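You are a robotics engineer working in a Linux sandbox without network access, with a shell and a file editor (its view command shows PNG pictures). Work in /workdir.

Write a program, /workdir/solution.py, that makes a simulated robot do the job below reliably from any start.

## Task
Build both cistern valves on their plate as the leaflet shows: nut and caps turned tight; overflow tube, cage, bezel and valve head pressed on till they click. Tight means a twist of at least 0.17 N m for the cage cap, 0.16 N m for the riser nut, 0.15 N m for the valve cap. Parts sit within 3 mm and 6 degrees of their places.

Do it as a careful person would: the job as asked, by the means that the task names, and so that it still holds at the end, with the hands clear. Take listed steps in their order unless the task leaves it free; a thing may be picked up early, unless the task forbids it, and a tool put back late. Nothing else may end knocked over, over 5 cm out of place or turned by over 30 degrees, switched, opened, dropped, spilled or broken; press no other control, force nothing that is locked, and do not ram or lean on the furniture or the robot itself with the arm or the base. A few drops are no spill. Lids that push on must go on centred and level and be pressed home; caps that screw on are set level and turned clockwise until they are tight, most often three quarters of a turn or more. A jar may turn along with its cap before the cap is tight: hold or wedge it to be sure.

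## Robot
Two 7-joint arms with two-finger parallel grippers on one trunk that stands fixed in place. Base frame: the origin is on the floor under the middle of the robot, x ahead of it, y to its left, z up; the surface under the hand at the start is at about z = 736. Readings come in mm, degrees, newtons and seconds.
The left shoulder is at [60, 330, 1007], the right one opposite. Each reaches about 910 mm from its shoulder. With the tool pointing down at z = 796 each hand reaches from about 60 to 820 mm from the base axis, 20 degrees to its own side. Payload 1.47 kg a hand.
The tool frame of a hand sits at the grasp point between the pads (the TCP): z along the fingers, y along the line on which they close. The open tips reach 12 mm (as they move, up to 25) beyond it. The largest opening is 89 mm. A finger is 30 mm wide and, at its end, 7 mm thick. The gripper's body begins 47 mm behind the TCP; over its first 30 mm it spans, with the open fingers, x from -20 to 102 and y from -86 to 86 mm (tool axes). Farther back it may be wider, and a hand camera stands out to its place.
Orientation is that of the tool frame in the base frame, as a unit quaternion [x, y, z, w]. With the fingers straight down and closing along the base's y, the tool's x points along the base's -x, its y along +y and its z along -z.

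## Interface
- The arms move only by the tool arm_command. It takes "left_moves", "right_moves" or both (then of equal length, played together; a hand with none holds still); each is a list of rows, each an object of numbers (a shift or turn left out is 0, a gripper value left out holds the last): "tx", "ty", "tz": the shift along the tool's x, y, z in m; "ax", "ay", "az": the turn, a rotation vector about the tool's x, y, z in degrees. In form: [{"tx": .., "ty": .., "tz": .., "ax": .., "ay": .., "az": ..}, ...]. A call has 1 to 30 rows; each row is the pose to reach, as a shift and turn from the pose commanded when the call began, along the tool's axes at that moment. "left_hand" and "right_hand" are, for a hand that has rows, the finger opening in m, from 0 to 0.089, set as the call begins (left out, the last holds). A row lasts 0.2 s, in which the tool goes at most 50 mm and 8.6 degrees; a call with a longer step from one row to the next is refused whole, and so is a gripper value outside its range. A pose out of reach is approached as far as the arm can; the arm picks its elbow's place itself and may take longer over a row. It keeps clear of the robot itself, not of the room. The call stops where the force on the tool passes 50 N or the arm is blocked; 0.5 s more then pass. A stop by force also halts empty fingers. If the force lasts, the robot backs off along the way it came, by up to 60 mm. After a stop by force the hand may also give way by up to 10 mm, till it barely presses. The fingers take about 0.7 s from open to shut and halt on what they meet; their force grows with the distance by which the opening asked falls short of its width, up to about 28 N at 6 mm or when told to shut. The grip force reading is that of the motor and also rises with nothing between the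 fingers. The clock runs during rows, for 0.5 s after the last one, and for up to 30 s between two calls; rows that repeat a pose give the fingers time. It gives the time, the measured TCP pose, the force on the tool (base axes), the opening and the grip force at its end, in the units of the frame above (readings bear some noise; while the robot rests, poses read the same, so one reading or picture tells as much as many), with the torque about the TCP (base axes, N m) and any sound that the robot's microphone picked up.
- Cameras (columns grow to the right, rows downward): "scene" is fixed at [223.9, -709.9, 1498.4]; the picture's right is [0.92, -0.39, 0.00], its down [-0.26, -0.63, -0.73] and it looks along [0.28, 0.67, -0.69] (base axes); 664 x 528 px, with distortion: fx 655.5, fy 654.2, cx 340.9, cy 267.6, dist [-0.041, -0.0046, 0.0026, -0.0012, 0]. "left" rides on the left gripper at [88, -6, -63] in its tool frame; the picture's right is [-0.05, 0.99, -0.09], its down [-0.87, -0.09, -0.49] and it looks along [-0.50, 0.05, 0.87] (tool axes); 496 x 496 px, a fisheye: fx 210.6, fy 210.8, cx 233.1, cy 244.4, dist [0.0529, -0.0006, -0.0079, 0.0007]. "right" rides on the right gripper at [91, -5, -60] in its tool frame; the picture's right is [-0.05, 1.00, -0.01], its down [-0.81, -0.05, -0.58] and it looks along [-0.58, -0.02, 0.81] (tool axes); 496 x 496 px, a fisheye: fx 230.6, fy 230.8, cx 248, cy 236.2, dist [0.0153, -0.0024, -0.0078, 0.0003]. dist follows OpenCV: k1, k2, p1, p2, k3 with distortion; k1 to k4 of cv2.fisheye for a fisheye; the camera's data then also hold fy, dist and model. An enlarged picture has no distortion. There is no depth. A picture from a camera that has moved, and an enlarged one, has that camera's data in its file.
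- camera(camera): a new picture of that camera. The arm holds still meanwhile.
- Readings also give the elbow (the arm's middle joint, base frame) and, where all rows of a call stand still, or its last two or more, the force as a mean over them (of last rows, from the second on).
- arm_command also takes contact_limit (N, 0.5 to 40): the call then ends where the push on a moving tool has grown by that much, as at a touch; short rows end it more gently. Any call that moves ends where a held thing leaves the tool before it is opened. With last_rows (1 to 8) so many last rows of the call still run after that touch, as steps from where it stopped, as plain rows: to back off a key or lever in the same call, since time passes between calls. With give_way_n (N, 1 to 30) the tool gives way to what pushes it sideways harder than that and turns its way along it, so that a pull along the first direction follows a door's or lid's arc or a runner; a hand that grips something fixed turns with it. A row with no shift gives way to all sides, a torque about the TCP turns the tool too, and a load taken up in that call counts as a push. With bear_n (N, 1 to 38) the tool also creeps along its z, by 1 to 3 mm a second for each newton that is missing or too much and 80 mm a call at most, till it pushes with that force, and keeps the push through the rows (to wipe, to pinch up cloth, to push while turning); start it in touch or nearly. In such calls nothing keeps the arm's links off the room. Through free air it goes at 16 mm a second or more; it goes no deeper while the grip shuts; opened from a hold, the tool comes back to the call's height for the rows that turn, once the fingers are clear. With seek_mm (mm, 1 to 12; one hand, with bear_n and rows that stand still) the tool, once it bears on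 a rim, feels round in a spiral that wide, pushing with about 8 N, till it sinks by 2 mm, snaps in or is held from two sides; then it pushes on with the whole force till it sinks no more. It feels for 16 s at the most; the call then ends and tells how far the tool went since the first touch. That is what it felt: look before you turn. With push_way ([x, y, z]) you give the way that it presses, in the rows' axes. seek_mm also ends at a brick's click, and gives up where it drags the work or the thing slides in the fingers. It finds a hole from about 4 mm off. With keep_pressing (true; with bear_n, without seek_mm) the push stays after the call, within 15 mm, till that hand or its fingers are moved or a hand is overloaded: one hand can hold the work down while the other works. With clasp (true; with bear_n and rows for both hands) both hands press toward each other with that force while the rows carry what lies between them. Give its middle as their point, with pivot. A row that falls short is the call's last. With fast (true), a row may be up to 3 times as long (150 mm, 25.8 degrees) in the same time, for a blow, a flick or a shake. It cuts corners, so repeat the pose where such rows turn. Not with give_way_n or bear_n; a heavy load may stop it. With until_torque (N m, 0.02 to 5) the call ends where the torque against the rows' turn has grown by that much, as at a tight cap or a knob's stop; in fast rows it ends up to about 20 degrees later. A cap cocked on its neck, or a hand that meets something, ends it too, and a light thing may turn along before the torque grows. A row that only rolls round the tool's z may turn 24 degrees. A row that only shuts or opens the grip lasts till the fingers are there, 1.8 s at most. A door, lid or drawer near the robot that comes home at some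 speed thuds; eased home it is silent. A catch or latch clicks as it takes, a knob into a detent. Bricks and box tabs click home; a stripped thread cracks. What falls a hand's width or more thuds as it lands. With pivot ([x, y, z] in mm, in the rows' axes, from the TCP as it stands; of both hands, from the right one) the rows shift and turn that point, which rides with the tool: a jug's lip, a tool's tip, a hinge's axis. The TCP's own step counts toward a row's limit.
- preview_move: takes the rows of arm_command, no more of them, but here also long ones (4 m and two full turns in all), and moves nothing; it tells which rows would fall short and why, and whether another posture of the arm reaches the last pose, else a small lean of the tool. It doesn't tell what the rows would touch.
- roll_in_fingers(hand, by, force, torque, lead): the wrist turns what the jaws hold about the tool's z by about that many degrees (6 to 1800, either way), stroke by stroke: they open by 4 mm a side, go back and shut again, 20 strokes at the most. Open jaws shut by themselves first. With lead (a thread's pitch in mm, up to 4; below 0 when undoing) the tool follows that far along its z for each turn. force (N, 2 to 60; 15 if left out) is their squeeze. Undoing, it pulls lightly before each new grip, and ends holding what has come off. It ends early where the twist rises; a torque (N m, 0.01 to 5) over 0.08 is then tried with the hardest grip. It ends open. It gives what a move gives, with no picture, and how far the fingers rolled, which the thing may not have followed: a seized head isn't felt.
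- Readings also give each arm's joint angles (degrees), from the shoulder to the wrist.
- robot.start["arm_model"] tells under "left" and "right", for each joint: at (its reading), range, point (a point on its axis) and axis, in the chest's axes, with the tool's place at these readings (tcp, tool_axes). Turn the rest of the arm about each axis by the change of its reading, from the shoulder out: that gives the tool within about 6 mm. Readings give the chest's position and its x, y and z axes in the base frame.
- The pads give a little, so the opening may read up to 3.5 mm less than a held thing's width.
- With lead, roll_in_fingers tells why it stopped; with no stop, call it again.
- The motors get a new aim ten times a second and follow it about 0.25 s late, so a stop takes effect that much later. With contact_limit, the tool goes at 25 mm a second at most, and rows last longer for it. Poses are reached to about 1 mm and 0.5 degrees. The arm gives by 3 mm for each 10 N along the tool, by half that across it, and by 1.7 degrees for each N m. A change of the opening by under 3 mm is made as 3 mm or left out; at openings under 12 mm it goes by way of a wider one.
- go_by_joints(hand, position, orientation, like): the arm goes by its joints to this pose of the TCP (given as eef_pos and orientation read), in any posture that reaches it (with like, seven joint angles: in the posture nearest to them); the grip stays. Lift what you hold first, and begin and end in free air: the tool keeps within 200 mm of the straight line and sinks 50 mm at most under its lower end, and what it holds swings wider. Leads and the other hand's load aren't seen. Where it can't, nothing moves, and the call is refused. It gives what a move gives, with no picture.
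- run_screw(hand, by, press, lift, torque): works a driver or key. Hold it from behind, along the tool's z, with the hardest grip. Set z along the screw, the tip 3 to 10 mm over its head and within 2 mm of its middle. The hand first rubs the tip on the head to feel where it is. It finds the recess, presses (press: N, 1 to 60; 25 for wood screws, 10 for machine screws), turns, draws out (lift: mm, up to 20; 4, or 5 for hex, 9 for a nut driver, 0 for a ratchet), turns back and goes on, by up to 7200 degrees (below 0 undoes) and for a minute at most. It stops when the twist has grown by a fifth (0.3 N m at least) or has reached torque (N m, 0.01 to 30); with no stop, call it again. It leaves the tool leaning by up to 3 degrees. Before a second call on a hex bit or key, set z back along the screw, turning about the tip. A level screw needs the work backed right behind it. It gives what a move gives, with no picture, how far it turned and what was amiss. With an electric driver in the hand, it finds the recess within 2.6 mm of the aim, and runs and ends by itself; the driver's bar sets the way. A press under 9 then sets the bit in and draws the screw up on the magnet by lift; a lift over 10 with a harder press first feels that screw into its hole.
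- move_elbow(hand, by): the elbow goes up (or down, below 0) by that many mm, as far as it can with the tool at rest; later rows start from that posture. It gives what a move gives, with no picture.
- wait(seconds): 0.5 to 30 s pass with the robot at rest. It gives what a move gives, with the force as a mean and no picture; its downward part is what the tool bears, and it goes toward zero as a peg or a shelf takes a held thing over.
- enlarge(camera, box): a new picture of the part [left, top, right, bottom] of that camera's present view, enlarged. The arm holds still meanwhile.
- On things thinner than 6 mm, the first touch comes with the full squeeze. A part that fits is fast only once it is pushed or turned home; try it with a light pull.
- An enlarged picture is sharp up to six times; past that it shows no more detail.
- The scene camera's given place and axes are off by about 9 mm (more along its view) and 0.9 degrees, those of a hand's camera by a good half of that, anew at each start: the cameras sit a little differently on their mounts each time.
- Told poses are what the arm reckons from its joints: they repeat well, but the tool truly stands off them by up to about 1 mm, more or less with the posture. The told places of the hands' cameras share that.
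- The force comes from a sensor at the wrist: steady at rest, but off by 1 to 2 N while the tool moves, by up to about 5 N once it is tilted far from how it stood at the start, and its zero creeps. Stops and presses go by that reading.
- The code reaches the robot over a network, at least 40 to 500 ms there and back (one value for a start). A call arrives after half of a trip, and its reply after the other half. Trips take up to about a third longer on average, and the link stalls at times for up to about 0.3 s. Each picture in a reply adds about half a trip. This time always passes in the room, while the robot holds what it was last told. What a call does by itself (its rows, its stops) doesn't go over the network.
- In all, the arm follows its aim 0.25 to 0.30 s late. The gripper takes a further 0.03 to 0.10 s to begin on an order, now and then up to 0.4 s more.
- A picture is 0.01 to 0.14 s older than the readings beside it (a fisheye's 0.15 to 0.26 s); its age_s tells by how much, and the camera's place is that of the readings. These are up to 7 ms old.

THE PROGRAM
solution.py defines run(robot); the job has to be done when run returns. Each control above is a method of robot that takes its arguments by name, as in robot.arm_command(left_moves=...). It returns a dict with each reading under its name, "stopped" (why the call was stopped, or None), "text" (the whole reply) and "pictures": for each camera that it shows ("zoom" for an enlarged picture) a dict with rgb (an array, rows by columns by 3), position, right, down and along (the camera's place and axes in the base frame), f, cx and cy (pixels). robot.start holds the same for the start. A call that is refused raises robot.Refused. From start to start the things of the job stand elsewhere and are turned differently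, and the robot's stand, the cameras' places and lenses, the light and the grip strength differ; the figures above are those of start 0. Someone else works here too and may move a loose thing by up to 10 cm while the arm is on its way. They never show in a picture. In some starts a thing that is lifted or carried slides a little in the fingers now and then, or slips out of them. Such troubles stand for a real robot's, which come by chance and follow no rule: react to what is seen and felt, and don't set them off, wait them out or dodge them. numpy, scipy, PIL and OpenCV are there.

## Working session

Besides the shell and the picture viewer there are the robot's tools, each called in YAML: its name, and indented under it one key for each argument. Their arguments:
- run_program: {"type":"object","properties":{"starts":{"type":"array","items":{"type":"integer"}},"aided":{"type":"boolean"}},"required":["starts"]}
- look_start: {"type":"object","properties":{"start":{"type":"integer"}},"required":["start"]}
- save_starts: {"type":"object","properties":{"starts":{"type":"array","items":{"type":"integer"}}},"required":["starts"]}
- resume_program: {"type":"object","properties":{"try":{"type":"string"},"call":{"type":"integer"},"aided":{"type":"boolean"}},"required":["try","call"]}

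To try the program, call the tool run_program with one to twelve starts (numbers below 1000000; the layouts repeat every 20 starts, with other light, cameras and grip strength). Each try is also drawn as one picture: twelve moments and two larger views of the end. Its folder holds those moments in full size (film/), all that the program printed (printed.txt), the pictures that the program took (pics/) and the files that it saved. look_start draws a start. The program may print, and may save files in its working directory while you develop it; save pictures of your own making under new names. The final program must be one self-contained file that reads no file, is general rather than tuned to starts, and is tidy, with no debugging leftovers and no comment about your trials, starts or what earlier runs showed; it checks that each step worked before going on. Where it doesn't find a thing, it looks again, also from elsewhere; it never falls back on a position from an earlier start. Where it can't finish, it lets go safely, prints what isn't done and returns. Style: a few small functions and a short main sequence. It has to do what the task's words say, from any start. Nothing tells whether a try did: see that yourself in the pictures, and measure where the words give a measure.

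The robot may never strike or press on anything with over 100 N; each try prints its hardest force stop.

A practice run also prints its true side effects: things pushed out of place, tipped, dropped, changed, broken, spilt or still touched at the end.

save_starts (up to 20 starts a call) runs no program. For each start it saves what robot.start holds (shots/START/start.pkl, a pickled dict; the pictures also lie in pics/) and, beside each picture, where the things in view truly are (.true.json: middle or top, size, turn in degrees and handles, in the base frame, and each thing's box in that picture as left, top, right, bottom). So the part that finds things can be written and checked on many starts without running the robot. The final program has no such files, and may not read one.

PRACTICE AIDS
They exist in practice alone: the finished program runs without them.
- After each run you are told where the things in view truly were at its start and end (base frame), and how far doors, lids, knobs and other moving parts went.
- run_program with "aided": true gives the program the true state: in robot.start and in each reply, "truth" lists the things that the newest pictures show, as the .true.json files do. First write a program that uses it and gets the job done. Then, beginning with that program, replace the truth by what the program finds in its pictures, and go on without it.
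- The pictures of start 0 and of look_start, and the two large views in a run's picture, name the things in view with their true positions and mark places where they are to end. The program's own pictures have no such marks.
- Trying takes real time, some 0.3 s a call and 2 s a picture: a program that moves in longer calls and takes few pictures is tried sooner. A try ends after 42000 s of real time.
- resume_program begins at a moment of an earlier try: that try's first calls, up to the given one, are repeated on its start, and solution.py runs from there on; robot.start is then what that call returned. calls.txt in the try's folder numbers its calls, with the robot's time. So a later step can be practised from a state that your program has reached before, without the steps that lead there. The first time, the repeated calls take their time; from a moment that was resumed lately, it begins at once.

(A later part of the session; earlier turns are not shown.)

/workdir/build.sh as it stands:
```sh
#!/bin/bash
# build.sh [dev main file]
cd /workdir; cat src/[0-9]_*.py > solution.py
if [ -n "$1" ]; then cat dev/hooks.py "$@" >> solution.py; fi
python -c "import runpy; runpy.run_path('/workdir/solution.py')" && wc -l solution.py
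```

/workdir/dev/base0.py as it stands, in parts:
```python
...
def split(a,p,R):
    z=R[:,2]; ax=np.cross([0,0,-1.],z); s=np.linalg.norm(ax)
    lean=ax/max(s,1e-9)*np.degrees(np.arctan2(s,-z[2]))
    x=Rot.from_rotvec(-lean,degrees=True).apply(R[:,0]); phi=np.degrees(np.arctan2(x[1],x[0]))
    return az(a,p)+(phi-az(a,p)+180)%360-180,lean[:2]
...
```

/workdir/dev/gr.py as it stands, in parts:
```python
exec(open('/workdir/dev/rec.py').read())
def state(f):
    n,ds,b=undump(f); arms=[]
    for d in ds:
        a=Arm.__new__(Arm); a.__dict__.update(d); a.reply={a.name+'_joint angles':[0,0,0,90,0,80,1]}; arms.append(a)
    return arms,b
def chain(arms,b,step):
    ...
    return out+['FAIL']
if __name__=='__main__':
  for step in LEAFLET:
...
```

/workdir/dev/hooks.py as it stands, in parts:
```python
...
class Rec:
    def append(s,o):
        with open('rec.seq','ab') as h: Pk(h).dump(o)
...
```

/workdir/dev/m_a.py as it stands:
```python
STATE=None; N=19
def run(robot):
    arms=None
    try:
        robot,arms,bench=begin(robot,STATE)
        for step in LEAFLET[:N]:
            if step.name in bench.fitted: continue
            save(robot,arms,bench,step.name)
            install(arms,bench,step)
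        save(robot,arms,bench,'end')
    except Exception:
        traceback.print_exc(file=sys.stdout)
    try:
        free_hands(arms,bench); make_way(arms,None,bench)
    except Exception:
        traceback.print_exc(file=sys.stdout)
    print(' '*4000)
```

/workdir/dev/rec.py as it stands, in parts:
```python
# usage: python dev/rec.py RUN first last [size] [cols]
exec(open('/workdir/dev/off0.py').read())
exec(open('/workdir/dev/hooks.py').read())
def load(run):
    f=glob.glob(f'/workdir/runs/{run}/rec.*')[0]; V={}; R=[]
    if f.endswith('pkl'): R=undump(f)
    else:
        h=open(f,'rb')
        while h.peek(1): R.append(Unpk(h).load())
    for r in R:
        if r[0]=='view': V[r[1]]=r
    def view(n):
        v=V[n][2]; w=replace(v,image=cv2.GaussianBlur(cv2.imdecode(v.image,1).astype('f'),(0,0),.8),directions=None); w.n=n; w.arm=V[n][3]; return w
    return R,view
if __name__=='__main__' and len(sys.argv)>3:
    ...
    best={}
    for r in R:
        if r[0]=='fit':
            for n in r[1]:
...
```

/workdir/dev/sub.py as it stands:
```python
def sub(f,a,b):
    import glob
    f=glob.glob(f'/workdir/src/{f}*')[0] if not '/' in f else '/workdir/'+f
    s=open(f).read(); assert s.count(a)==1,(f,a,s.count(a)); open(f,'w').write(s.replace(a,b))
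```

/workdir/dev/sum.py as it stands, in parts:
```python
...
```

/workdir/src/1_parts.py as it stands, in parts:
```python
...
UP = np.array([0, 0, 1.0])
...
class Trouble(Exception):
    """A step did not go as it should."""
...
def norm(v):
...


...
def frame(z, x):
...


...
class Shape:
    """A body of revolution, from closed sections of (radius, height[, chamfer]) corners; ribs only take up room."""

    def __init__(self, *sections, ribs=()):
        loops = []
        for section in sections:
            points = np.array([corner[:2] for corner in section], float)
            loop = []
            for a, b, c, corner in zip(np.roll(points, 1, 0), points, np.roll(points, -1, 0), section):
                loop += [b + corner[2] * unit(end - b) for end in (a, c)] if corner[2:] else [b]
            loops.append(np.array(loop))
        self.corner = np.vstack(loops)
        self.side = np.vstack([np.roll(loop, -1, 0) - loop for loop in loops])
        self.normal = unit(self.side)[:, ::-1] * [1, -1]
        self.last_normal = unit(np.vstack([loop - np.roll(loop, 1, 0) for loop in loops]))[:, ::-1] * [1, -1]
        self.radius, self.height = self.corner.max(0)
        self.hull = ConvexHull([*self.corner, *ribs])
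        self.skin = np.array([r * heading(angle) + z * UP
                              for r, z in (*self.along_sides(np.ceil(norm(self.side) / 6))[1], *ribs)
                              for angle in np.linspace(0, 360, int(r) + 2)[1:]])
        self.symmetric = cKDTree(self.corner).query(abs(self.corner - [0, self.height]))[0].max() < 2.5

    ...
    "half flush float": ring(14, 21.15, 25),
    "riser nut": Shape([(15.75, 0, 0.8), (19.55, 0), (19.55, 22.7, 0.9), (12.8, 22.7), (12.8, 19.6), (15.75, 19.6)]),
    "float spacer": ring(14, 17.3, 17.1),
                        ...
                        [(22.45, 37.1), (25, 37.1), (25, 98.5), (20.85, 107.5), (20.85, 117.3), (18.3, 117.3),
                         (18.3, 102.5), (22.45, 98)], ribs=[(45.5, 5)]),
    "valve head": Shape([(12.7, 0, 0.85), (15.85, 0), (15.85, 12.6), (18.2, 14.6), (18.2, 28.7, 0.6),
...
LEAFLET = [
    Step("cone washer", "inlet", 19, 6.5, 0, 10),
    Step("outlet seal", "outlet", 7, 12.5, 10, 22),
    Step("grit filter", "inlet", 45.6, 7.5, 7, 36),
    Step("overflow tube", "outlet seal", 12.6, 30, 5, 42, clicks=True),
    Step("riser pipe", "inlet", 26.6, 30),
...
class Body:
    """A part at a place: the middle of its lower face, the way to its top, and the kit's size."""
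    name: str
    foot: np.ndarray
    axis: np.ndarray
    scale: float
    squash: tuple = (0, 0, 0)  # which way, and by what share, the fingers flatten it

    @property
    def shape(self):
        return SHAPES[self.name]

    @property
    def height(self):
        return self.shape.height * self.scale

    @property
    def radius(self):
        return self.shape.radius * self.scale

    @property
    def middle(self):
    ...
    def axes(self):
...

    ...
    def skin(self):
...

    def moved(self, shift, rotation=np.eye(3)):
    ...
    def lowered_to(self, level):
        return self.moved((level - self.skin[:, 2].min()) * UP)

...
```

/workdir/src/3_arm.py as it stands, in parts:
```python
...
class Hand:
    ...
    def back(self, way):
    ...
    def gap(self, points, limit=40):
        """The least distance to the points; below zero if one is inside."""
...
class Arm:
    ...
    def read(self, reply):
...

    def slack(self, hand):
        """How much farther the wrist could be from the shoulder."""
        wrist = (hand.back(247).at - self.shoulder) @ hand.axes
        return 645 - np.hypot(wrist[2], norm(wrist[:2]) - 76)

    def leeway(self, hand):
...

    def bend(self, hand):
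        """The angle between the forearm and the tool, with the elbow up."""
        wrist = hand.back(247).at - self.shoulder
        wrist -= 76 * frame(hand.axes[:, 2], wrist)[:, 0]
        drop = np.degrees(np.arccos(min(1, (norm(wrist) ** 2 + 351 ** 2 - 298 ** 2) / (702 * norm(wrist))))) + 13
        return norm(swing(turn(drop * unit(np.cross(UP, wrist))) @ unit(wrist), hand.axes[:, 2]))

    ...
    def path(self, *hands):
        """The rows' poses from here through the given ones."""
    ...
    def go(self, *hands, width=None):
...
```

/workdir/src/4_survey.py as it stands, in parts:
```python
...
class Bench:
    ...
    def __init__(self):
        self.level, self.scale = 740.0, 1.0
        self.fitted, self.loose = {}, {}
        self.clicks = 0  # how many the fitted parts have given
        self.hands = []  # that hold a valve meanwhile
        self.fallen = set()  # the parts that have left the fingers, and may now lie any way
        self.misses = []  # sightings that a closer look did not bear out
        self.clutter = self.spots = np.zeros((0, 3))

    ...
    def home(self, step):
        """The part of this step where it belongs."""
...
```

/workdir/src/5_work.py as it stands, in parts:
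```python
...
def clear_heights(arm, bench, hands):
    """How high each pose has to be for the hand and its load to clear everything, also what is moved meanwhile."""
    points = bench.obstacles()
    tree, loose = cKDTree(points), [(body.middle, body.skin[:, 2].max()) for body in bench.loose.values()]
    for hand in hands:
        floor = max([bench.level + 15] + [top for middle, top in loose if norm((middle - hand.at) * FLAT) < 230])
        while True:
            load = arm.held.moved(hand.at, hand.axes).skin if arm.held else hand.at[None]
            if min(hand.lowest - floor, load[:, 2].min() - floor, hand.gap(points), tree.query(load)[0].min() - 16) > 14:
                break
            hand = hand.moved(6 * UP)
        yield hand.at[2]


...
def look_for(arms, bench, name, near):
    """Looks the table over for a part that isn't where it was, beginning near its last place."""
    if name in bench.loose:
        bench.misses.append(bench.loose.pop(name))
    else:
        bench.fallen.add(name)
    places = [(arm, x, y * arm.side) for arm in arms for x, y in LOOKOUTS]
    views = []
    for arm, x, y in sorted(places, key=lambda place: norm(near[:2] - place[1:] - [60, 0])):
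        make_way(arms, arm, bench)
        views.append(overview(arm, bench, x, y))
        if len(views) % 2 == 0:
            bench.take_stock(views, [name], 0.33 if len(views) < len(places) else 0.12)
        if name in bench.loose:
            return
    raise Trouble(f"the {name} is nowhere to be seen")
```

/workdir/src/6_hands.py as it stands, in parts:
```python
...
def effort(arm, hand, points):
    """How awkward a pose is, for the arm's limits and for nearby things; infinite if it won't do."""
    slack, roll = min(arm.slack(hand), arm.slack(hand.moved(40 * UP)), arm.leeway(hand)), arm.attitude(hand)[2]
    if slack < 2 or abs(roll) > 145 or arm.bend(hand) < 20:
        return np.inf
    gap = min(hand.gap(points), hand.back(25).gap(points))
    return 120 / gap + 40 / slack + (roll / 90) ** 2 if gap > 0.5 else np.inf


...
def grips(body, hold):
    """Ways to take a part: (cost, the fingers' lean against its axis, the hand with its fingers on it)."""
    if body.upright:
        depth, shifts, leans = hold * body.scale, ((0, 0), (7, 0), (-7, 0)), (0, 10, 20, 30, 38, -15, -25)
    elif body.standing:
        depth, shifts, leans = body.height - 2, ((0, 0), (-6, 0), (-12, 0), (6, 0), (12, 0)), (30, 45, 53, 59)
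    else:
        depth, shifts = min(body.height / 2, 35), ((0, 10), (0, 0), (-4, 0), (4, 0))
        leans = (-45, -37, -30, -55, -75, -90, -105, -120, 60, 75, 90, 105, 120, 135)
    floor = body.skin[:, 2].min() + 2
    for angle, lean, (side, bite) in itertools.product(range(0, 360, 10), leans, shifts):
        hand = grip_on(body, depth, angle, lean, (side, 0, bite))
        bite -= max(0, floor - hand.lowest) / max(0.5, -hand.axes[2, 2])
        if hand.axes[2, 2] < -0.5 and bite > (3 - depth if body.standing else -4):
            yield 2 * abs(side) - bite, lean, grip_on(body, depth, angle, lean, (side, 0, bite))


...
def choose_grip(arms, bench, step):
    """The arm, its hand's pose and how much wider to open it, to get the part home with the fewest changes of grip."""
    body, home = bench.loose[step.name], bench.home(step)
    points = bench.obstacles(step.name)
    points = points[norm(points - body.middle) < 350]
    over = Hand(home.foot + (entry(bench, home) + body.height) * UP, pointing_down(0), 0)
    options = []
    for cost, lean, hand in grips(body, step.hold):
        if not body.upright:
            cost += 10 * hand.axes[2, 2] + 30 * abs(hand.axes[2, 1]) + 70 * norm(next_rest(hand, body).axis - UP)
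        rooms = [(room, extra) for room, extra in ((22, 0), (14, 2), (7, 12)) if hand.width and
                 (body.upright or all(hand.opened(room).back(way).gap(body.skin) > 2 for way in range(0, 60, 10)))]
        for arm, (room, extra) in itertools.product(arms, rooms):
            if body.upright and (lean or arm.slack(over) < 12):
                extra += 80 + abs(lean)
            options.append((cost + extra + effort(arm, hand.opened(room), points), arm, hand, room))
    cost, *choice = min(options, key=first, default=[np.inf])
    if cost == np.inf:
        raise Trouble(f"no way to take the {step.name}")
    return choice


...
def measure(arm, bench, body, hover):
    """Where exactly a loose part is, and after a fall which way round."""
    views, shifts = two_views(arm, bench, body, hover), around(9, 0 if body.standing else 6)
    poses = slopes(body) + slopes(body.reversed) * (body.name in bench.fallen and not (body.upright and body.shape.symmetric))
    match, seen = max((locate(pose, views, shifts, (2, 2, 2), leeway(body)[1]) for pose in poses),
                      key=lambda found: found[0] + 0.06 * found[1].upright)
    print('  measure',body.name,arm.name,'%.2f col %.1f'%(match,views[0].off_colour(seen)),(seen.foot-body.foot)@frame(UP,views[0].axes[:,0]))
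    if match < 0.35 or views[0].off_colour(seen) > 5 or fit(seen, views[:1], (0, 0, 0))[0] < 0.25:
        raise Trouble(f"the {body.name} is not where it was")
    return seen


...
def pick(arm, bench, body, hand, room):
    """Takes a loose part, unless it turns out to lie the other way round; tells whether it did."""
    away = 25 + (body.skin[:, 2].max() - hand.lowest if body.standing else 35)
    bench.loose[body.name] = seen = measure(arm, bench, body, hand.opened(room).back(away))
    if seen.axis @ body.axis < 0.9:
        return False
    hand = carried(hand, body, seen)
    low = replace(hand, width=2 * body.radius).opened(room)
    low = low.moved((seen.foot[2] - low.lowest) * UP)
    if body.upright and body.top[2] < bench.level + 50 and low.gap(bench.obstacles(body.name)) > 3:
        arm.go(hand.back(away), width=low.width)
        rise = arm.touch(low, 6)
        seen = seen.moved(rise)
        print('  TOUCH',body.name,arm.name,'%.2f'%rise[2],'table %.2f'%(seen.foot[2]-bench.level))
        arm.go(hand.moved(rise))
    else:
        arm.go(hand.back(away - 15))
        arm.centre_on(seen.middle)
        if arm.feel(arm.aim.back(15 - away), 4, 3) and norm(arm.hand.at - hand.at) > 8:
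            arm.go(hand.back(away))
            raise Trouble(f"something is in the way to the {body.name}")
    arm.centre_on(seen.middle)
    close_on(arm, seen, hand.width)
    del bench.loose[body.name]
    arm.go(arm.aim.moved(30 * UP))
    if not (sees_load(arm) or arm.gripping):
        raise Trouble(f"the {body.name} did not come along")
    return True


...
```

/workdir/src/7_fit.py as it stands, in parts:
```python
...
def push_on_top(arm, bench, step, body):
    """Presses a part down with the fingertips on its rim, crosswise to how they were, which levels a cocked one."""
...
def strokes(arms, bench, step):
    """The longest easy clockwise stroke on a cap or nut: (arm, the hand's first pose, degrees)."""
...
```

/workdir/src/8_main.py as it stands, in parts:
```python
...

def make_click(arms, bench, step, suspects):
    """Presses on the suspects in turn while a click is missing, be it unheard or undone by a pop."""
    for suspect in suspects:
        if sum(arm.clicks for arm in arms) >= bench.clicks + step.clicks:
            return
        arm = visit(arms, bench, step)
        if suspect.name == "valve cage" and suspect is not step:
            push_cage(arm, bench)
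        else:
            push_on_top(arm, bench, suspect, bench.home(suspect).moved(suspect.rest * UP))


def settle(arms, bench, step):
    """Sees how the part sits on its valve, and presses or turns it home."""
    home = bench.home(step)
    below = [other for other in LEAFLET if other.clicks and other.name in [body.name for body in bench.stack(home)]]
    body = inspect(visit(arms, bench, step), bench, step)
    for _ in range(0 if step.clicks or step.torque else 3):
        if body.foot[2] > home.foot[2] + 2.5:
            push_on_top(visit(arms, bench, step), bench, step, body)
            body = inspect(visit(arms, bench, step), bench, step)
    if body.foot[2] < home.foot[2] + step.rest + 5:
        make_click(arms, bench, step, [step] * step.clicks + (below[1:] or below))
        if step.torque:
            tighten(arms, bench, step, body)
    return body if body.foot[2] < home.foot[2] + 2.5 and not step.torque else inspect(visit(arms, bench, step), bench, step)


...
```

```bash
cd /workdir && cat > /tmp/e.py <<'E'
import sys; sys.path.insert(0,'dev')
from sub import sub
sub('3_','''    def bend(self, hand):
        """The angle between the forearm and the tool, with the elbow up."""
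        wrist = hand.back(247).at - self.shoulder
        wrist -= 76 * frame(hand.axes[:, 2], wrist)[:, 0]
''','''    def gap(self, hand, points):
        """The least distance of the hand and the bulky wrist from the points."""
        return min(hand.gap(points), norm(points - self.shoulder - self.wrist(hand)).min(initial=200) - 100)

    def bend(self, hand):
        """The angle between the forearm and the tool, with the elbow up."""
        wrist = self.wrist(hand)
''')
sub('3_','''    def slack(self, hand):
        """How much farther the wrist could be from the shoulder."""
        wrist = (hand.back(247).at - self.shoulder) @ hand.axes
        return 645 - np.hypot(wrist[2], norm(wrist[:2]) - 76)
''','''    def wrist(self, hand):
        """The way from the shoulder to the wrist, which sits beside the tool's axis."""
        way = hand.back(247).at - self.shoulder
        return way - 76 * frame(hand.axes[:, 2], way)[:, 0]

    def slack(self, hand):
        """How much farther the wrist could be from the shoulder."""
        return 645 - norm(self.wrist(hand))
''')
sub('6_','gap = min(hand.gap(points), hand.back(25).gap(points))','gap = min(arm.gap(hand, points), hand.back(25).gap(points))')
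sub('5_','hand.gap(points), tree','arm.gap(hand, points), tree')
# ribs
sub('1_','''ribs only take up room."""''','''with a flange's room."""''')
sub('1_','''    """A body of revolution, from closed sections of (radius, height[, chamfer]) corners; with a flange's room."""

    def __init__(self, *sections, ribs=()):''','''    """A body of revolution, from closed sections of (radius, height[, chamfer]) corners.

    Apart from its outline, it may have places that it rests on when lying, and ones to keep clear of.
    """

    def __init__(self, *sections, rests_on=(), keep_clear=()):''')
sub('1_','ConvexHull([*self.corner, *ribs])','ConvexHull([*self.corner, *rests_on])')
sub('1_','[1], *ribs)','[1], *keep_clear)')
sub('1_','ribs=[(45.5, 5)]','rests_on=[(45.5, 5)], keep_clear=[(53, 0), (53, 10)]')
sub('1_','''        return self.moved((level - self.skin[:, 2].min()) * UP)''','''        return self.moved((level - self.lowest) * UP)''')
sub('1_','''    @property
    def upright(self):''','''    @property
    def lowest(self):
        return self.foot[2] + self.scale * (self.shape.hull.points @ [-norm(self.axis[:2]), self.axis[2]]).min()

    @property
    def upright(self):''')
sub('6_','''    floor = body.skin[:, 2].min() + 2
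''','')
sub('6_','max(0, floor - hand.lowest)','max(0, body.lowest + 2.3 - hand.lowest)')
# misses and blocked grips
sub('5_','''    if name in bench.loose:
        bench.misses.append(bench.loose.pop(name))
    else:
        bench.fallen.add(name)
''','''    if not bench.loose.pop(name, None):
        bench.fallen.add(name)
''')
sub('6_','''        raise Trouble(f"the {body.name} is not where it was")''','''        bench.misses.append(body)
        raise Trouble(f"the {body.name} is not where it was")''')
sub('6_','''            arm.go(hand.back(away))
''','''            bench.blocked.append(hand)
            arm.go(hand.back(away))
''')
sub('6_','''    for cost, lean, hand in grips(body, step.hold):
''','''    for cost, lean, hand in grips(body, step.hold):
        cost += 100 * sum(norm(hand.at - other.at) < 40 and np.vdot(hand.axes, other.axes) > 2.9 for other in bench.blocked)
''')
sub('4_','''        self.clutter = self.spots''','''        self.blocked = []  # grips that the hand did not get to
        self.clutter = self.spots''')
sub('8_','''        make_click(arms, bench, step, [step] * step.clicks + (below[1:] or below))''','''        make_click(arms, bench, step)''')
sub('8_','''    below = [other for other in LEAFLET if other.clicks and other.name in [body.name for body in bench.stack(home)]]
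''','')
sub('8_','''def make_click(arms, bench, step, suspects):
    """Presses on the suspects in turn while a click is missing, be it unheard or undone by a pop."""
    for suspect in suspects:
''','''def make_click(arms, bench, step):
    """Presses on the snap fits of the step's valve in turn while a click is missing, or was undone by a pop."""
    stack = [body.name for body in bench.stack(bench.home(step))]
    below = [other for other in LEAFLET if other.clicks and other.name in stack]
    for suspect in 3 * ([step] * step.clicks + (below[1:] or below)):
''')
sub('8_','''            push_on_top(arm, bench, suspect, bench.home(suspect).moved(suspect.rest * UP))
''','''            push_on_top(arm, bench, suspect, bench.home(suspect).moved(suspect.rest * UP))
    if sum(arm.clicks for arm in arms) < bench.clicks + step.clicks:
        print(f"A click is missing at the {step.name}.")
''')
E
python /tmp/e.py; cat > dev/reg.py <<'E'
exec(open('/workdir/dev/gr.py').read().split("if __name__")[0].replace("exec(open('/workdir/dev/rec.py').read())","exec(open('/workdir/dev/rec.py').read().split('if __name__')[0])"))
seen=set()
for d in sorted(glob.glob('/workdir/runs/05[479]_*'),reverse=True):
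    s=int(d.split('start')[1])%20
    if s in seen or s%2!=int(sys.argv[1]): continue
    seen.add(s); f=min(glob.glob(d+'/state*.pkl'),key=lambda f:int(f.split('state')[1][:-4]))
    out=[]
    for k in(3,6,11):
        arms,b=state(f); b.blocked=[]
        for st in LEAFLET[:k]: b.loose.pop(st.name,None); b.fitted[st.name]=b.home(st)
        if k==6:
            b.loose.pop('riser nut')
            try: a,h,n=strokes(arms,b,LEAFLET[k]); out.append(f'nut {a.name[0]}{n}')
            except Trouble as e: out.append(str(e))
        else: out.append(', '.join(chain(arms,b,LEAFLET[k])).replace('lean','').replace('room','r').replace('tilt',''))
    import re
    print(s,re.sub(r' w\d+| \d+s| r22','',' || '.join(out)),flush=True)
E
(python dev/reg.py 0 > /tmp/r0.txt 2>&1 & python dev/reg.py 1 > /tmp/r1.txt 2>&1; wait); sort -n /tmp/r0.txt /tmp/r1.txt
```

```text
0 r 40 r7 >0 55, r 0, OK || nut r180 || l 3 >102 3, l 47 >0 55, l 0, OK
1 l 34 >0 55, l 0, OK || nut r180 || l 48 >0 55, l 0, OK
2 r 39 r14 >0 55, l 0, OK || nut l160 || l 54 >0 55, l 0, OK
3 l 38 >0 60, l 0, OK || nut r180 || l 47 >0 55, l 0, OK
4 l 39 >0 55, l 0, OK || nut r180 || l 47 >0 55, l 0, OK
5 l 48 >0 55, l 0, OK || nut r180 || l 42 >0 60, r 0, OK
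6 l 34 >0 60, l 0, OK || nut r180 || l 33 >102 32, l 47 >0 55, l 0, OK
7 l 43 >0 55, r 0, OK || nut r40 || l 18 >102 18, r 47 >0 55, r 0, OK
8 r 42 r14 >0 55, r 0, OK || nut r180 || l 3 >102 3, l 47 >0 55, l 0, OK
9 l 39 >0 55, l 0, OK || nut r180 || l 43 >0 60, l 0, OK
10 l 39 >0 55, l 0, OK || nut r180 || l 10 >102 9, r 47 >0 55, l 0, OK
11 r 37 >0 55, l 0, OK || nut r180 || l 38 r7 >102 36, r 47 >0 55, r 0, OK
12 l 34 >0 60, l 0, OK || nut r180 || l 0, OK
13 l 38 r14 >0 55, l 0, OK || nut r170 || l 17 >102 18, l 47 >0 55, l 0, OK
14 l 38 >0 55, l 0, OK || nut r180 || l 43 >0 60, l 0, OK
15 l 38 >0 55, l 0, OK || nut l100 || l 33 >102 32, l 47 >0 55, l 0, OK
16 l 31 >94 28, r 39 r14 >0 55, r 0, OK || nut r40 || l 47 >0 55, r 0, OK
17 l 26 r7 >94 26, l 39 >0 55, l 0, OK || nut r40 || l 47 >0 55, l 0, OK
18 r 39 r14 >0 55, r 0, OK || nut r180 || l 48 >0 55, l 0, OK
19 r 30 >0 55, r 0, OK || nut r170 || l 51 >0 55, l 0, OK
```

```bash
cd /workdir && ./build.sh dev/m_a.py && python -c "import ast;ast.parse(open('solution.py').read())"
```

```text
1728 solution.py
```

run_program:
  starts: [35,36,39,25,27,31,24,12]
  aided: true

```text
start 35: the program ran to its end; ended at 2684 s after 1900 calls; force stops 0; side effects: none; picture: runs/060_start35/film.png
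truly, at the start (base frame, mm): outlet seal middle [568.0, -288.0, 756.0], turned -83.0 degrees; half flush float middle [690.0, 582.0, 760.0], turned 0.0 degrees; float spacer middle [437.0, -20.0, 756.0], turned 2.0 degrees; full flush float middle [421.0, 110.0, 756.0], turned 158.0 degrees; ring button middle [484.0, 356.0, 759.0], turned 59.0 degrees; centre button middle [793.0, 349.0, 760.0], turned 55.0 degrees; cone washer middle [520.0, -213.0, 751.0], turned 30.0 degrees; grit filter middle [617.0, -133.0, 758.0], turned 69.0 degrees; riser pipe middle [737.0, -199.0, 793.0], turned -159.0 degrees; float stop middle [453.0, -366.0, 754.0], turned 150.0 degrees; fill float middle [710.0, 108.0, 767.0], turned 175.0 degrees; diaphragm middle [774.0, 5.0, 755.0], turned 5.0 degrees; overflow tube middle [441.0, 459.0, 764.0], turned -120.0 degrees; valve cage middle [849.0, 507.0, 781.0], turned -27.0 degrees; cage cap middle [500.0, 86.0, 759.0], turned -157.0 degrees; button bezel middle [605.0, 349.0, 762.0], turned 22.0 degrees
truly, at the end (base frame, mm): outlet seal middle [611.0, 153.0, 773.0], turned -32.0 degrees; half flush float middle [611.0, 153.0, 812.0], turned -63.0 degrees; float spacer middle [611.0, 153.0, 834.0], turned 11.0 degrees; full flush float middle [611.0, 153.0, 851.0], turned 173.0 degrees; ring button middle [610.0, 153.0, 916.0], turned 44.0 degrees; centre button middle [610.0, 154.0, 917.0], turned 31.0 degrees; cone washer middle [611.0, 26.0, 780.0], turned 109.0 degrees; grit filter middle [612.0, 26.0, 815.0], turned 96.0 degrees; riser pipe middle [611.0, 26.0, 830.0], turned -111.0 degrees; float stop middle [611.0, 27.0, 799.0], turned -169.0 degrees; fill float middle [611.0, 26.0, 826.0], turned 130.0 degrees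; diaphragm middle [611.0, 26.0, 890.0], turned 79.0 degrees; overflow tube middle [611.0, 153.0, 823.0], turned -66.0 degrees; valve cage middle [610.0, 153.0, 826.0], turned 30.0 degrees; cage cap middle [610.0, 153.0, 888.0], turned -20.0 degrees; button bezel middle [610.0, 153.0, 905.0], turned -13.0 degrees

start 36: the program ran to its end; ended at 894 s after 557 calls; force stops 0; side effects: none; picture: runs/060_start36/film.png
truly, at the start (base frame, mm): outlet seal middle [450.0, -374.0, 747.0], turned -167.0 degrees; half flush float middle [461.0, -79.0, 751.0], turned -86.0 degrees; float spacer middle [575.0, -367.0, 747.0], turned 110.0 degrees; full flush float middle [430.0, -267.0, 747.0], turned 47.0 degrees; ring button middle [435.0, 138.0, 750.0], turned 47.0 degrees; centre button middle [550.0, -498.0, 752.0], turned -42.0 degrees; cone washer middle [720.0, -257.0, 741.0], turned 89.0 degrees; grit filter middle [455.0, 45.0, 749.0], turned -131.0 degrees; riser pipe middle [369.0, -208.0, 786.0], turned -118.0 degrees; float stop middle [644.0, -270.0, 745.0], turned -119.0 degrees; fill float middle [687.0, -68.0, 759.0], turned -148.0 degrees; diaphragm middle [475.0, 225.0, 746.0], turned -31.0 degrees; overflow tube middle [855.0, 237.0, 755.0], turned -34.0 degrees; valve cage middle [710.0, 194.0, 773.0], turned 88.0 degrees; cage cap middle [468.0, 371.0, 750.0], turned 28.0 degrees; button bezel middle [551.0, 248.0, 753.0], turned 105.0 degrees
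truly, at the end (base frame, mm): outlet seal middle [571.0, -30.0, 765.0], turned -104.0 degrees; half flush float middle [571.0, -31.0, 807.0], turned 139.0 degrees; float spacer middle [575.0, -367.0, 747.0], turned 110.0 degrees; full flush float middle [430.0, -267.0, 747.0], turned 47.0 degrees; ring button middle [435.0, 138.0, 750.0], turned 47.0 degrees; centre button middle [550.0, -498.0, 752.0], turned -42.0 degrees; cone washer middle [557.0, -166.0, 773.0], turned -52.0 degrees; grit filter middle [557.0, -166.0, 809.0], turned -130.0 degrees; riser pipe middle [557.0, -166.0, 826.0], turned -118.0 degrees; float stop middle [644.0, -270.0, 745.0], turned -119.0 degrees; fill float middle [687.0, -68.0, 759.0], turned -148.0 degrees; diaphragm middle [475.0, 225.0, 746.0], turned -31.0 degrees; overflow tube middle [571.0, -30.0, 819.0], turned 14.0 degrees; valve cage middle [710.0, 194.0, 773.0], turned 88.0 degrees; cage cap middle [468.0, 371.0, 750.0], turned 28.0 degrees; button bezel middle [551.0, 248.0, 753.0], turned 105.0 degrees

start 39: the program ran to its end; ended at 1688 s after 1041 calls; force stops 0; side effects: none; picture: runs/060_start39/film.png
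truly, at the start (base frame, mm): outlet seal middle [519.0, -384.0, 756.0], turned 39.0 degrees; half flush float middle [410.0, 368.0, 760.0], turned -173.0 degrees; float spacer middle [587.0, -293.0, 756.0], turned 140.0 degrees; full flush float middle [311.0, 397.0, 756.0], turned -23.0 degrees; ring button middle [417.0, -150.0, 759.0], turned 87.0 degrees; centre button middle [327.0, -159.0, 760.0], turned 0.0 degrees; cone washer middle [403.0, 69.0, 752.0], turned 158.0 degrees; grit filter middle [566.0, 48.0, 758.0], turned 110.0 degrees; riser pipe middle [557.0, 113.0, 791.0], turned -151.0 degrees; float stop middle [327.0, 143.0, 754.0], turned 4.0 degrees; fill float middle [356.0, -38.0, 767.0], turned 137.0 degrees; diaphragm middle [393.0, 470.0, 755.0], turned 66.0 degrees; overflow tube middle [474.0, 229.0, 768.0], turned 103.0 degrees; valve cage middle [291.0, 533.0, 780.0], turned -157.0 degrees; cage cap middle [610.0, 358.0, 759.0], turned 164.0 degrees; button bezel middle [645.0, -175.0, 762.0], turned -41.0 degrees
truly, at the end (base frame, mm): outlet seal middle [481.0, 133.0, 773.0], turned 79.0 degrees; half flush float middle [482.0, 133.0, 810.0], turned 142.0 degrees; float spacer middle [481.0, 133.0, 830.0], turned -175.0 degrees; full flush float middle [481.0, 133.0, 846.0], turned -64.0 degrees; ring button middle [417.0, -150.0, 759.0], turned 87.0 degrees; centre button middle [327.0, -159.0, 760.0], turned 0.0 degrees; cone washer middle [490.0, 13.0, 779.0], turned 127.0 degrees; grit filter middle [490.0, 13.0, 812.0], turned 155.0 degrees; riser pipe middle [490.0, 13.0, 826.0], turned -137.0 degrees; float stop middle [491.0, 14.0, 797.0], turned 5.0 degrees; fill float middle [490.0, 13.0, 823.0], turned 152.0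 degrees; diaphragm middle [393.0, 470.0, 755.0], turned 66.0 degrees; overflow tube middle [481.0, 133.0, 820.0], turned -56.0 degrees; valve cage middle [291.0, 533.0, 780.0], turned -157.0 degrees; cage cap middle [610.0, 358.0, 759.0], turned 164.0 degrees; button bezel middle [645.0, -175.0, 762.0], turned -41.0 degrees

start 25: the program ran to its end; ended at 2054 s after 1280 calls; force stops 0; side effects: none; picture: runs/060_start25/film.png
truly, at the start (base frame, mm): outlet seal middle [533.0, 129.0, 752.0], turned -153.0 degrees; half flush float middle [397.0, 85.0, 756.0], turned 148.0 degrees; float spacer middle [541.0, 370.0, 752.0], turned -80.0 degrees; full flush float middle [375.0, -247.0, 752.0], turned 143.0 degrees; ring button middle [492.0, 261.0, 755.0], turned 78.0 degrees; centre button middle [732.0, 258.0, 757.0], turned 27.0 degrees; cone washer middle [336.0, -113.0, 747.0], turned 177.0 degrees; grit filter middle [641.0, -75.0, 754.0], turned 11.0 degrees; riser pipe middle [378.0, 0.0, 791.0], turned 64.0 degrees; float stop middle [394.0, -303.0, 750.0], turned 3.0 degrees; fill float middle [459.0, -252.0, 765.0], turned -107.0 degrees; diaphragm middle [368.0, -520.0, 751.0], turned -155.0 degrees; overflow tube middle [644.0, -188.0, 761.0], turned -21.0 degrees; valve cage middle [611.0, 259.0, 779.0], turned 96.0 degrees; cage cap middle [617.0, -454.0, 756.0], turned 152.0 degrees; button bezel middle [341.0, 240.0, 758.0], turned 8.0 degrees
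truly, at the end (base frame, mm): outlet seal middle [514.0, -4.0, 771.0], turned -80.0 degrees; half flush float middle [515.0, -4.0, 812.0], turned 119.0 degrees; float spacer middle [541.0, 370.0, 752.0], turned -80.0 degrees; full flush float middle [375.0, -247.0, 752.0], turned 143.0 degrees; ring button middle [492.0, 261.0, 755.0], turned 78.0 degrees; centre button middle [732.0, 258.0, 757.0], turned 27.0 degrees; cone washer middle [509.0, -138.0, 778.0], turned -175.0 degrees; grit filter middle [508.0, -138.0, 814.0], turned -20.0 degrees; riser pipe middle [508.0, -138.0, 831.0], turned 35.0 degrees; float stop middle [394.0, -303.0, 750.0], turned 3.0 degrees; fill float middle [459.0, -252.0, 765.0], turned -107.0 degrees; diaphragm middle [368.0, -520.0, 751.0], turned -155.0 degrees; overflow tube middle [514.0, -4.0, 824.0], turned 126.0 degrees; valve cage middle [611.0, 259.0, 779.0], turned 96.0 degrees; cage cap middle [617.0, -454.0, 756.0], turned 152.0 degrees; button bezel middle [341.0, 240.0, 758.0], turned 8.0 degrees

start 27: the program ran to its end; ended at 2662 s after 2038 calls; force stops 0; side effects: none; picture: runs/060_start27/film.png
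truly, at the start (base frame, mm): outlet seal middle [395.0, 400.0, 740.0], turned 55.0 degrees; half flush float middle [360.0, 116.0, 744.0], turned 1.0 degrees; float spacer middle [348.0, -565.0, 740.0], turned 172.0 degrees; full flush float middle [641.0, 251.0, 740.0], turned 135.0 degrees; ring button middle [426.0, 212.0, 743.0], turned -61.0 degrees; centre button middle [326.0, 224.0, 745.0], turned -158.0 degrees; cone washer middle [632.0, -124.0, 735.0], turned 83.0 degrees; grit filter middle [438.0, -74.0, 742.0], turned 109.0 degrees; riser pipe middle [586.0, -201.0, 779.0], turned -1.0 degrees; float stop middle [320.0, -141.0, 738.0], turned -40.0 degrees; fill float middle [376.0, -243.0, 752.0], turned 51.0 degrees; diaphragm middle [548.0, -477.0, 739.0], turned -166.0 degrees; overflow tube middle [719.0, 49.0, 749.0], turned 118.0 degrees; valve cage middle [756.0, 207.0, 766.0], turned -64.0 degrees; cage cap middle [550.0, -296.0, 744.0], turned -137.0 degrees; button bezel middle [433.0, 7.0, 747.0], turned 86.0 degrees
truly, at the end (base frame, mm): outlet seal middle [510.0, -21.0, 759.0], turned 11.0 degrees; half flush float middle [510.0, -21.0, 800.0], turned 1.0 degrees; full flush float middle [510.0, -21.0, 842.0], turned 53.0 degrees; ring button middle [511.0, -21.0, 910.0], turned -76.0 degrees; centre button middle [510.0, -21.0, 912.0], turned -172.0 degrees; cone washer middle [497.0, -156.0, 766.0], turned 52.0 degrees; grit filter middle [497.0, -156.0, 802.0], turned 91.0 degrees; riser pipe middle [497.0, -156.0, 819.0], turned 13.0 degrees; float stop middle [497.0, -156.0, 786.0], turned -101.0 degrees; fill float middle [497.0, -156.0, 815.0], turned 7.0 degrees; diaphragm middle [498.0, -156.0, 882.0], turned -122.0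 degrees; overflow tube middle [510.0, -21.0, 812.0], turned 74.0 degrees; valve cage middle [510.0, -21.0, 815.0], turned -6.0 degrees; cage cap middle [510.0, -21.0, 880.0], turned 85.0 degrees; button bezel middle [510.0, -21.0, 899.0], turned -48.0 degrees; riser nut middle [497.0, -156.0, 766.0], turned -35.0 degrees

start 31: the program ran to its end; ended at 2297 s after 1733 calls; force stops 0; side effects: none; picture: runs/060_start31/film.png
truly, at the start (base frame, mm): outlet seal middle [624.0, -248.0, 743.0], turned 52.0 degrees; half flush float middle [734.0, -292.0, 747.0], turned -180.0 degrees; float spacer middle [481.0, -298.0, 743.0], turned 149.0 degrees; full flush float middle [721.0, 165.0, 742.0], turned -80.0 degrees; ring button middle [484.0, 307.0, 746.0], turned 101.0 degrees; centre button middle [693.0, 300.0, 747.0], turned -57.0 degrees; cone washer middle [516.0, -39.0, 738.0], turned 32.0 degrees; grit filter middle [700.0, -51.0, 745.0], turned 26.0 degrees; riser pipe middle [741.0, -115.0, 780.0], turned -112.0 degrees; float stop middle [435.0, -379.0, 741.0], turned -82.0 degrees; fill float middle [416.0, -446.0, 754.0], turned 95.0 degrees; diaphragm middle [812.0, 395.0, 742.0], turned 98.0 degrees; overflow tube middle [505.0, 31.0, 751.0], turned 131.0 degrees; valve cage middle [889.0, 180.0, 768.0], turned -78.0 degrees; cage cap middle [567.0, 233.0, 746.0], turned -138.0 degrees; button bezel middle [527.0, -96.0, 748.0], turned -168.0 degrees
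truly, at the end (base frame, mm): outlet seal middle [637.0, -27.0, 760.0], turned -8.0 degrees; half flush float middle [637.0, -27.0, 799.0], turned 150.0 degrees; float spacer middle [637.0, -27.0, 821.0], turned 164.0 degrees; full flush float middle [637.0, -27.0, 838.0], turned -81.0 degrees; ring button middle [637.0, -28.0, 903.0], turned 56.0 degrees; centre button middle [637.0, -28.0, 904.0], turned -72.0 degrees; cone washer middle [624.0, -155.0, 767.0], turned -33.0 degrees; riser pipe middle [624.0, -155.0, 817.0], turned -130.0 degrees; float stop middle [623.0, -155.0, 786.0], turned -127.0 degrees; fill float middle [623.0, -155.0, 813.0], turned -175.0 degrees; diaphragm middle [624.0, -155.0, 877.0], turned -13.0 degrees; overflow tube middle [637.0, -27.0, 810.0], turned 130.0 degrees; valve cage middle [637.0, -28.0, 813.0], turned -113.0 degrees; cage cap middle [637.0, -28.0, 875.0], turned 147.0 degrees; button bezel middle [637.0, -28.0, 892.0], turned 41.0 degrees; riser nut middle [623.0, -155.0, 767.0], turned 50.0 degrees

start 24: the program ran to its end; ended at 2483 s after 1905 calls; force stops 0; side effects: none; picture: runs/060_start24/film.png
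truly, at the start (base frame, mm): outlet seal middle [400.0, 506.0, 754.0], turned 1.0 degrees; half flush float middle [344.0, 292.0, 758.0], turned -88.0 degrees; float spacer middle [301.0, 353.0, 754.0], turned 126.0 degrees; full flush float middle [550.0, 504.0, 754.0], turned -102.0 degrees; ring button middle [598.0, 378.0, 757.0], turned -110.0 degrees; centre button middle [410.0, 54.0, 759.0], turned -160.0 degrees; cone washer middle [312.0, -98.0, 749.0], turned -9.0 degrees; grit filter middle [420.0, 12.0, 756.0], turned -165.0 degrees; riser pipe middle [405.0, -268.0, 790.0], turned -152.0 degrees; float stop middle [320.0, -202.0, 752.0], turned 81.0 degrees; fill float middle [650.0, -284.0, 765.0], turned 108.0 degrees; diaphragm middle [351.0, -4.0, 753.0], turned -46.0 degrees; overflow tube middle [367.0, 139.0, 762.0], turned 156.0 degrees; valve cage middle [459.0, 361.0, 778.0], turned -88.0 degrees; cage cap middle [714.0, 505.0, 757.0], turned 72.0 degrees; button bezel middle [593.0, 101.0, 760.0], turned 35.0 degrees
truly, at the end (base frame, mm): outlet seal middle [492.0, 99.0, 771.0], turned -88.0 degrees; half flush float middle [492.0, 99.0, 809.0], turned -88.0 degrees; float spacer middle [492.0, 100.0, 830.0], turned 111.0 degrees; full flush float middle [492.0, 99.0, 847.0], turned -147.0 degrees; ring button middle [492.0, 100.0, 909.0], turned -179.0 degrees; centre button middle [492.0, 100.0, 911.0], turned -41.0 degrees; cone washer middle [489.0, -24.0, 778.0], turned -1.0 degrees; grit filter middle [488.0, -24.0, 811.0], turned -164.0 degrees; riser pipe middle [488.0, -24.0, 826.0], turned -120.0 degrees; float stop middle [488.0, -24.0, 798.0], turned 80.0 degrees; fill float middle [488.0, -24.0, 824.0], turned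 -177.0 degrees; diaphragm middle [488.0, -24.0, 884.0], turned -77.0 degrees; overflow tube middle [492.0, 99.0, 820.0], turned -83.0 degrees; valve cage middle [491.0, 100.0, 823.0], turned 13.0 degrees; cage cap middle [491.0, 100.0, 882.0], turned 5.0 degrees; button bezel middle [491.0, 100.0, 899.0], turned 5.0 degrees

start 12: the program ran to its end; ended at 2358 s after 1819 calls; force stops 0; side effects: none; picture: runs/060_start12/film.png
truly, at the start (base frame, mm): outlet seal middle [634.0, 477.0, 749.0], turned -86.0 degrees; half flush float middle [628.0, -197.0, 753.0], turned -120.0 degrees; float spacer middle [289.0, 360.0, 749.0], turned 113.0 degrees; full flush float middle [661.0, -356.0, 749.0], turned -156.0 degrees; ring button middle [413.0, 517.0, 752.0], turned -15.0 degrees; centre button middle [436.0, 387.0, 753.0], turned -49.0 degrees; cone washer middle [388.0, -163.0, 744.0], turned 155.0 degrees; grit filter middle [523.0, -306.0, 751.0], turned 47.0 degrees; riser pipe middle [325.0, -23.0, 785.0], turned 18.0 degrees; float stop middle [315.0, -190.0, 747.0], turned -161.0 degrees; fill float middle [502.0, 330.0, 760.0], turned -168.0 degrees; diaphragm middle [310.0, 22.0, 748.0], turned 179.0 degrees; overflow tube middle [295.0, 492.0, 757.0], turned 127.0 degrees; valve cage middle [605.0, 340.0, 799.0], turned -89.0 degrees; cage cap middle [737.0, -214.0, 752.0], turned -20.0 degrees; button bezel middle [351.0, -291.0, 755.0], turned 166.0 degrees
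truly, at the end (base frame, mm): outlet seal middle [469.0, 85.0, 766.0], turned -132.0 degrees; half flush float middle [469.0, 84.0, 804.0], turned 46.0 degrees; float spacer middle [470.0, 85.0, 825.0], turned 38.0 degrees; full flush float middle [469.0, 84.0, 842.0], turned -112.0 degrees; ring button middle [469.0, 84.0, 905.0], turned -74.0 degrees; centre button middle [469.0, 84.0, 906.0], turned -96.0 degrees; cone washer middle [481.0, -40.0, 773.0], turned 134.0 degrees; grit filter middle [481.0, -40.0, 806.0], turned 78.0 degrees; riser pipe middle [481.0, -40.0, 821.0], turned 1.0 degrees; float stop middle [481.0, -40.0, 791.0], turned 175.0 degrees; fill float middle [481.0, -40.0, 818.0], turned 87.0 degrees; diaphragm middle [481.0, -41.0, 879.0], turned -166.0 degrees; overflow tube middle [469.0, 85.0, 815.0], turned 143.0 degrees; valve cage middle [469.0, 84.0, 818.0], turned -119.0 degrees; cage cap middle [469.0, 84.0, 877.0], turned 37.0 degrees; button bezel middle [469.0, 84.0, 894.0], turned -74.0 degrees
```

```bash
cd /workdir && python dev/sum.py 060; cat dev/st.sh; wc -l src/*.py
```

```text
060_start12 stock 19 level 740.0 scale 0.996 |washer@125 «the cone washer has slipped.» «the cone washer has slipped.» |seal@288 |filter@344 seek |tube@431 spot snap |pipe@511 |float@557 «the half flush float is not where it was.» seek |nut@623 LEFT «the right arm was stopped on its way.» spot spot |spacer@985 |stop@1033 |float@1071 |float@1120 |cage@1164 snap |head@1221 snap |cap@1268 |diaphragm@1418 |bezel@1464 seek snap |cap@1524 LEFT LEFT LEFT LEFT |button@1737 |button@1782 |end@1817

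060_start24 stock 19 level 740.1 scale 0.988 |washer@125 «the cone washer has slipped.» «the cone washer is not where it was.» |seal@276 LEFT |filter@327 |tube@380 spot seek snap |pipe@458 |float@505 |nut@552 reach |spacer@845 |stop@891 |float@929 |float@974 |cage@1015 spot LEFT snap LEFT |head@1123 snap |cap@1174 POP «a snap fit came loose.» snap |diaphragm@1346 |bezel@1391 seek snap |cap@1444 |button@1633 |button@1674 seek «the centre button is not on its valve.» «the centre button is not where it was.» «no way to take the centre button.» «no way to take the centre button.» «no way to take the centre button.» «no way to take the centre button.» «no way to take the centre button.» «<run_path>.Trouble: the centre button could not be fitted»

060_start25 stock 19 level 739.1 scale 1.077 |washer@124 LEFT |seal@188 LEFT |filter@250 seek |tube@316 spot snap |pipe@391 |float@437 |nut@482 «the riser nut is not on its valve.» «the riser nut is not where it was.» «the riser nut is not where it was.» «the riser nut is nowhere to be seen.» «the riser nut is not on its valve.» «the riser nut is not where it was.» «the riser nut is nowhere to be seen.» «<run_path>.Trouble: the riser nut could not be fitted»

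060_start27 stock 19 level 739.1 scale 1.083 |washer@129 LEFT |seal@194 LEFT LEFT |filter@250 |tube@307 spot snap |pipe@386 |float@432 |nut@479 |spacer@1169 |stop@1212 |float@1253 «the full flush float is not where it was.» seek seek |float@1331 LEFT |cage@1382 spot spot snap |head@1484 snap |cap@1532 |diaphragm@1671 |bezel@1711 snap |cap@1762 |button@1958 |button@2001 |end@2036

060_start31 stock 19 level 739.8 scale 1.021 |washer@126 |seal@190 LEFT |filter@244 |tube@304 spot snap LEFT |pipe@423 |float@470 |nut@515 |spacer@766 |stop@818 |float@859 |float@912 |cage@960 spot spot snap |head@1059 snap |cap@1107 POP «a snap fit came loose.» snap |diaphragm@1285 spot |bezel@1358 snap LEFT |cap@1433 spot |button@1655 |button@1695 |end@1730

060_start35 stock 19 level 739.8 scale 1.018 |washer@128 «the cone washer did not come along.» |seal@220 spot «the outlet seal is not where it was.» |filter@321 |tube@377 spot snap |pipe@451 |float@499 |nut@546 |spacer@893 |stop@936 LEFT «the right arm was stopped on its way.» seek seek seek |float@1073 |float@1119 |cage@1166 spot spot snap LEFT |head@1295 snap |cap@1345 seek |diaphragm@1486 spot |bezel@1555 LEFT «the left arm was stopped on its way.» snap |cap@1642 |button@1799 |button@1842 spot |end@1898

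060_start36 stock 19 level 739.0 scale 1.087 |washer@127 LEFT |seal@192 LEFT |filter@241 seek |tube@301 spot spot snap |pipe@405 |float@451 |nut@500 «no way to turn the riser nut.» «no way to turn the riser nut.» «no way to turn the riser nut.» «no way to turn the riser nut.» «no way to turn the riser nut.» «no way to turn the riser nut.» «no way to turn the riser nut.» «<run_path>.Trouble: the riser nut could not be fitted»

060_start39 stock 19 level 740.4 scale 0.962 |washer@125 |seal@189 LEFT |filter@248 |tube@309 spot snap |pipe@385 |float@436 |nut@480 |spacer@766 |stop@811 |float@849 |float@892 |cage@936 «row 13 steps farther than a row can; nothing moved.» «row 10 steps farther than a row can; nothing moved.» «row 10 steps farther than a row can; nothing moved.» «row 10 steps farther than a row can; nothing moved.» «row 10 steps farther than a row can; nothing moved.» «row 10 steps farther than a row can; nothing moved.» «row 10 steps farther than a row can; nothing moved.» «<run_path>.Trouble: the valve cage could not be fitted»

#!/bin/bash
# st.sh RUN "step pattern" [n] [exclude] [width]
awk -v p="^== $2" '/^==/{on=($0~p)} on' /workdir/runs/$1/printed.txt | grep -vE "${4:-fit loc}|^ *$" | sed 's/stopped in row \([0-9]*\) ([a-z]* hand): the \(force on the tool changed\|held thing left\|torque grew\)[^{]*/row\1 \2 /; s/ q \[.*//; s/  */ /g; s/\[ /[/g; s/ \]/]/g; s/, / /g' | head -${3:-40} | cut -c1-${5:-230}
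  307 src/1_parts.py
  152 src/2_vision.py
  309 src/3_arm.py
  150 src/4_survey.py
  140 src/5_work.py
  242 src/6_hands.py
  209 src/7_fit.py
  105 src/8_main.py
 1614 total
```

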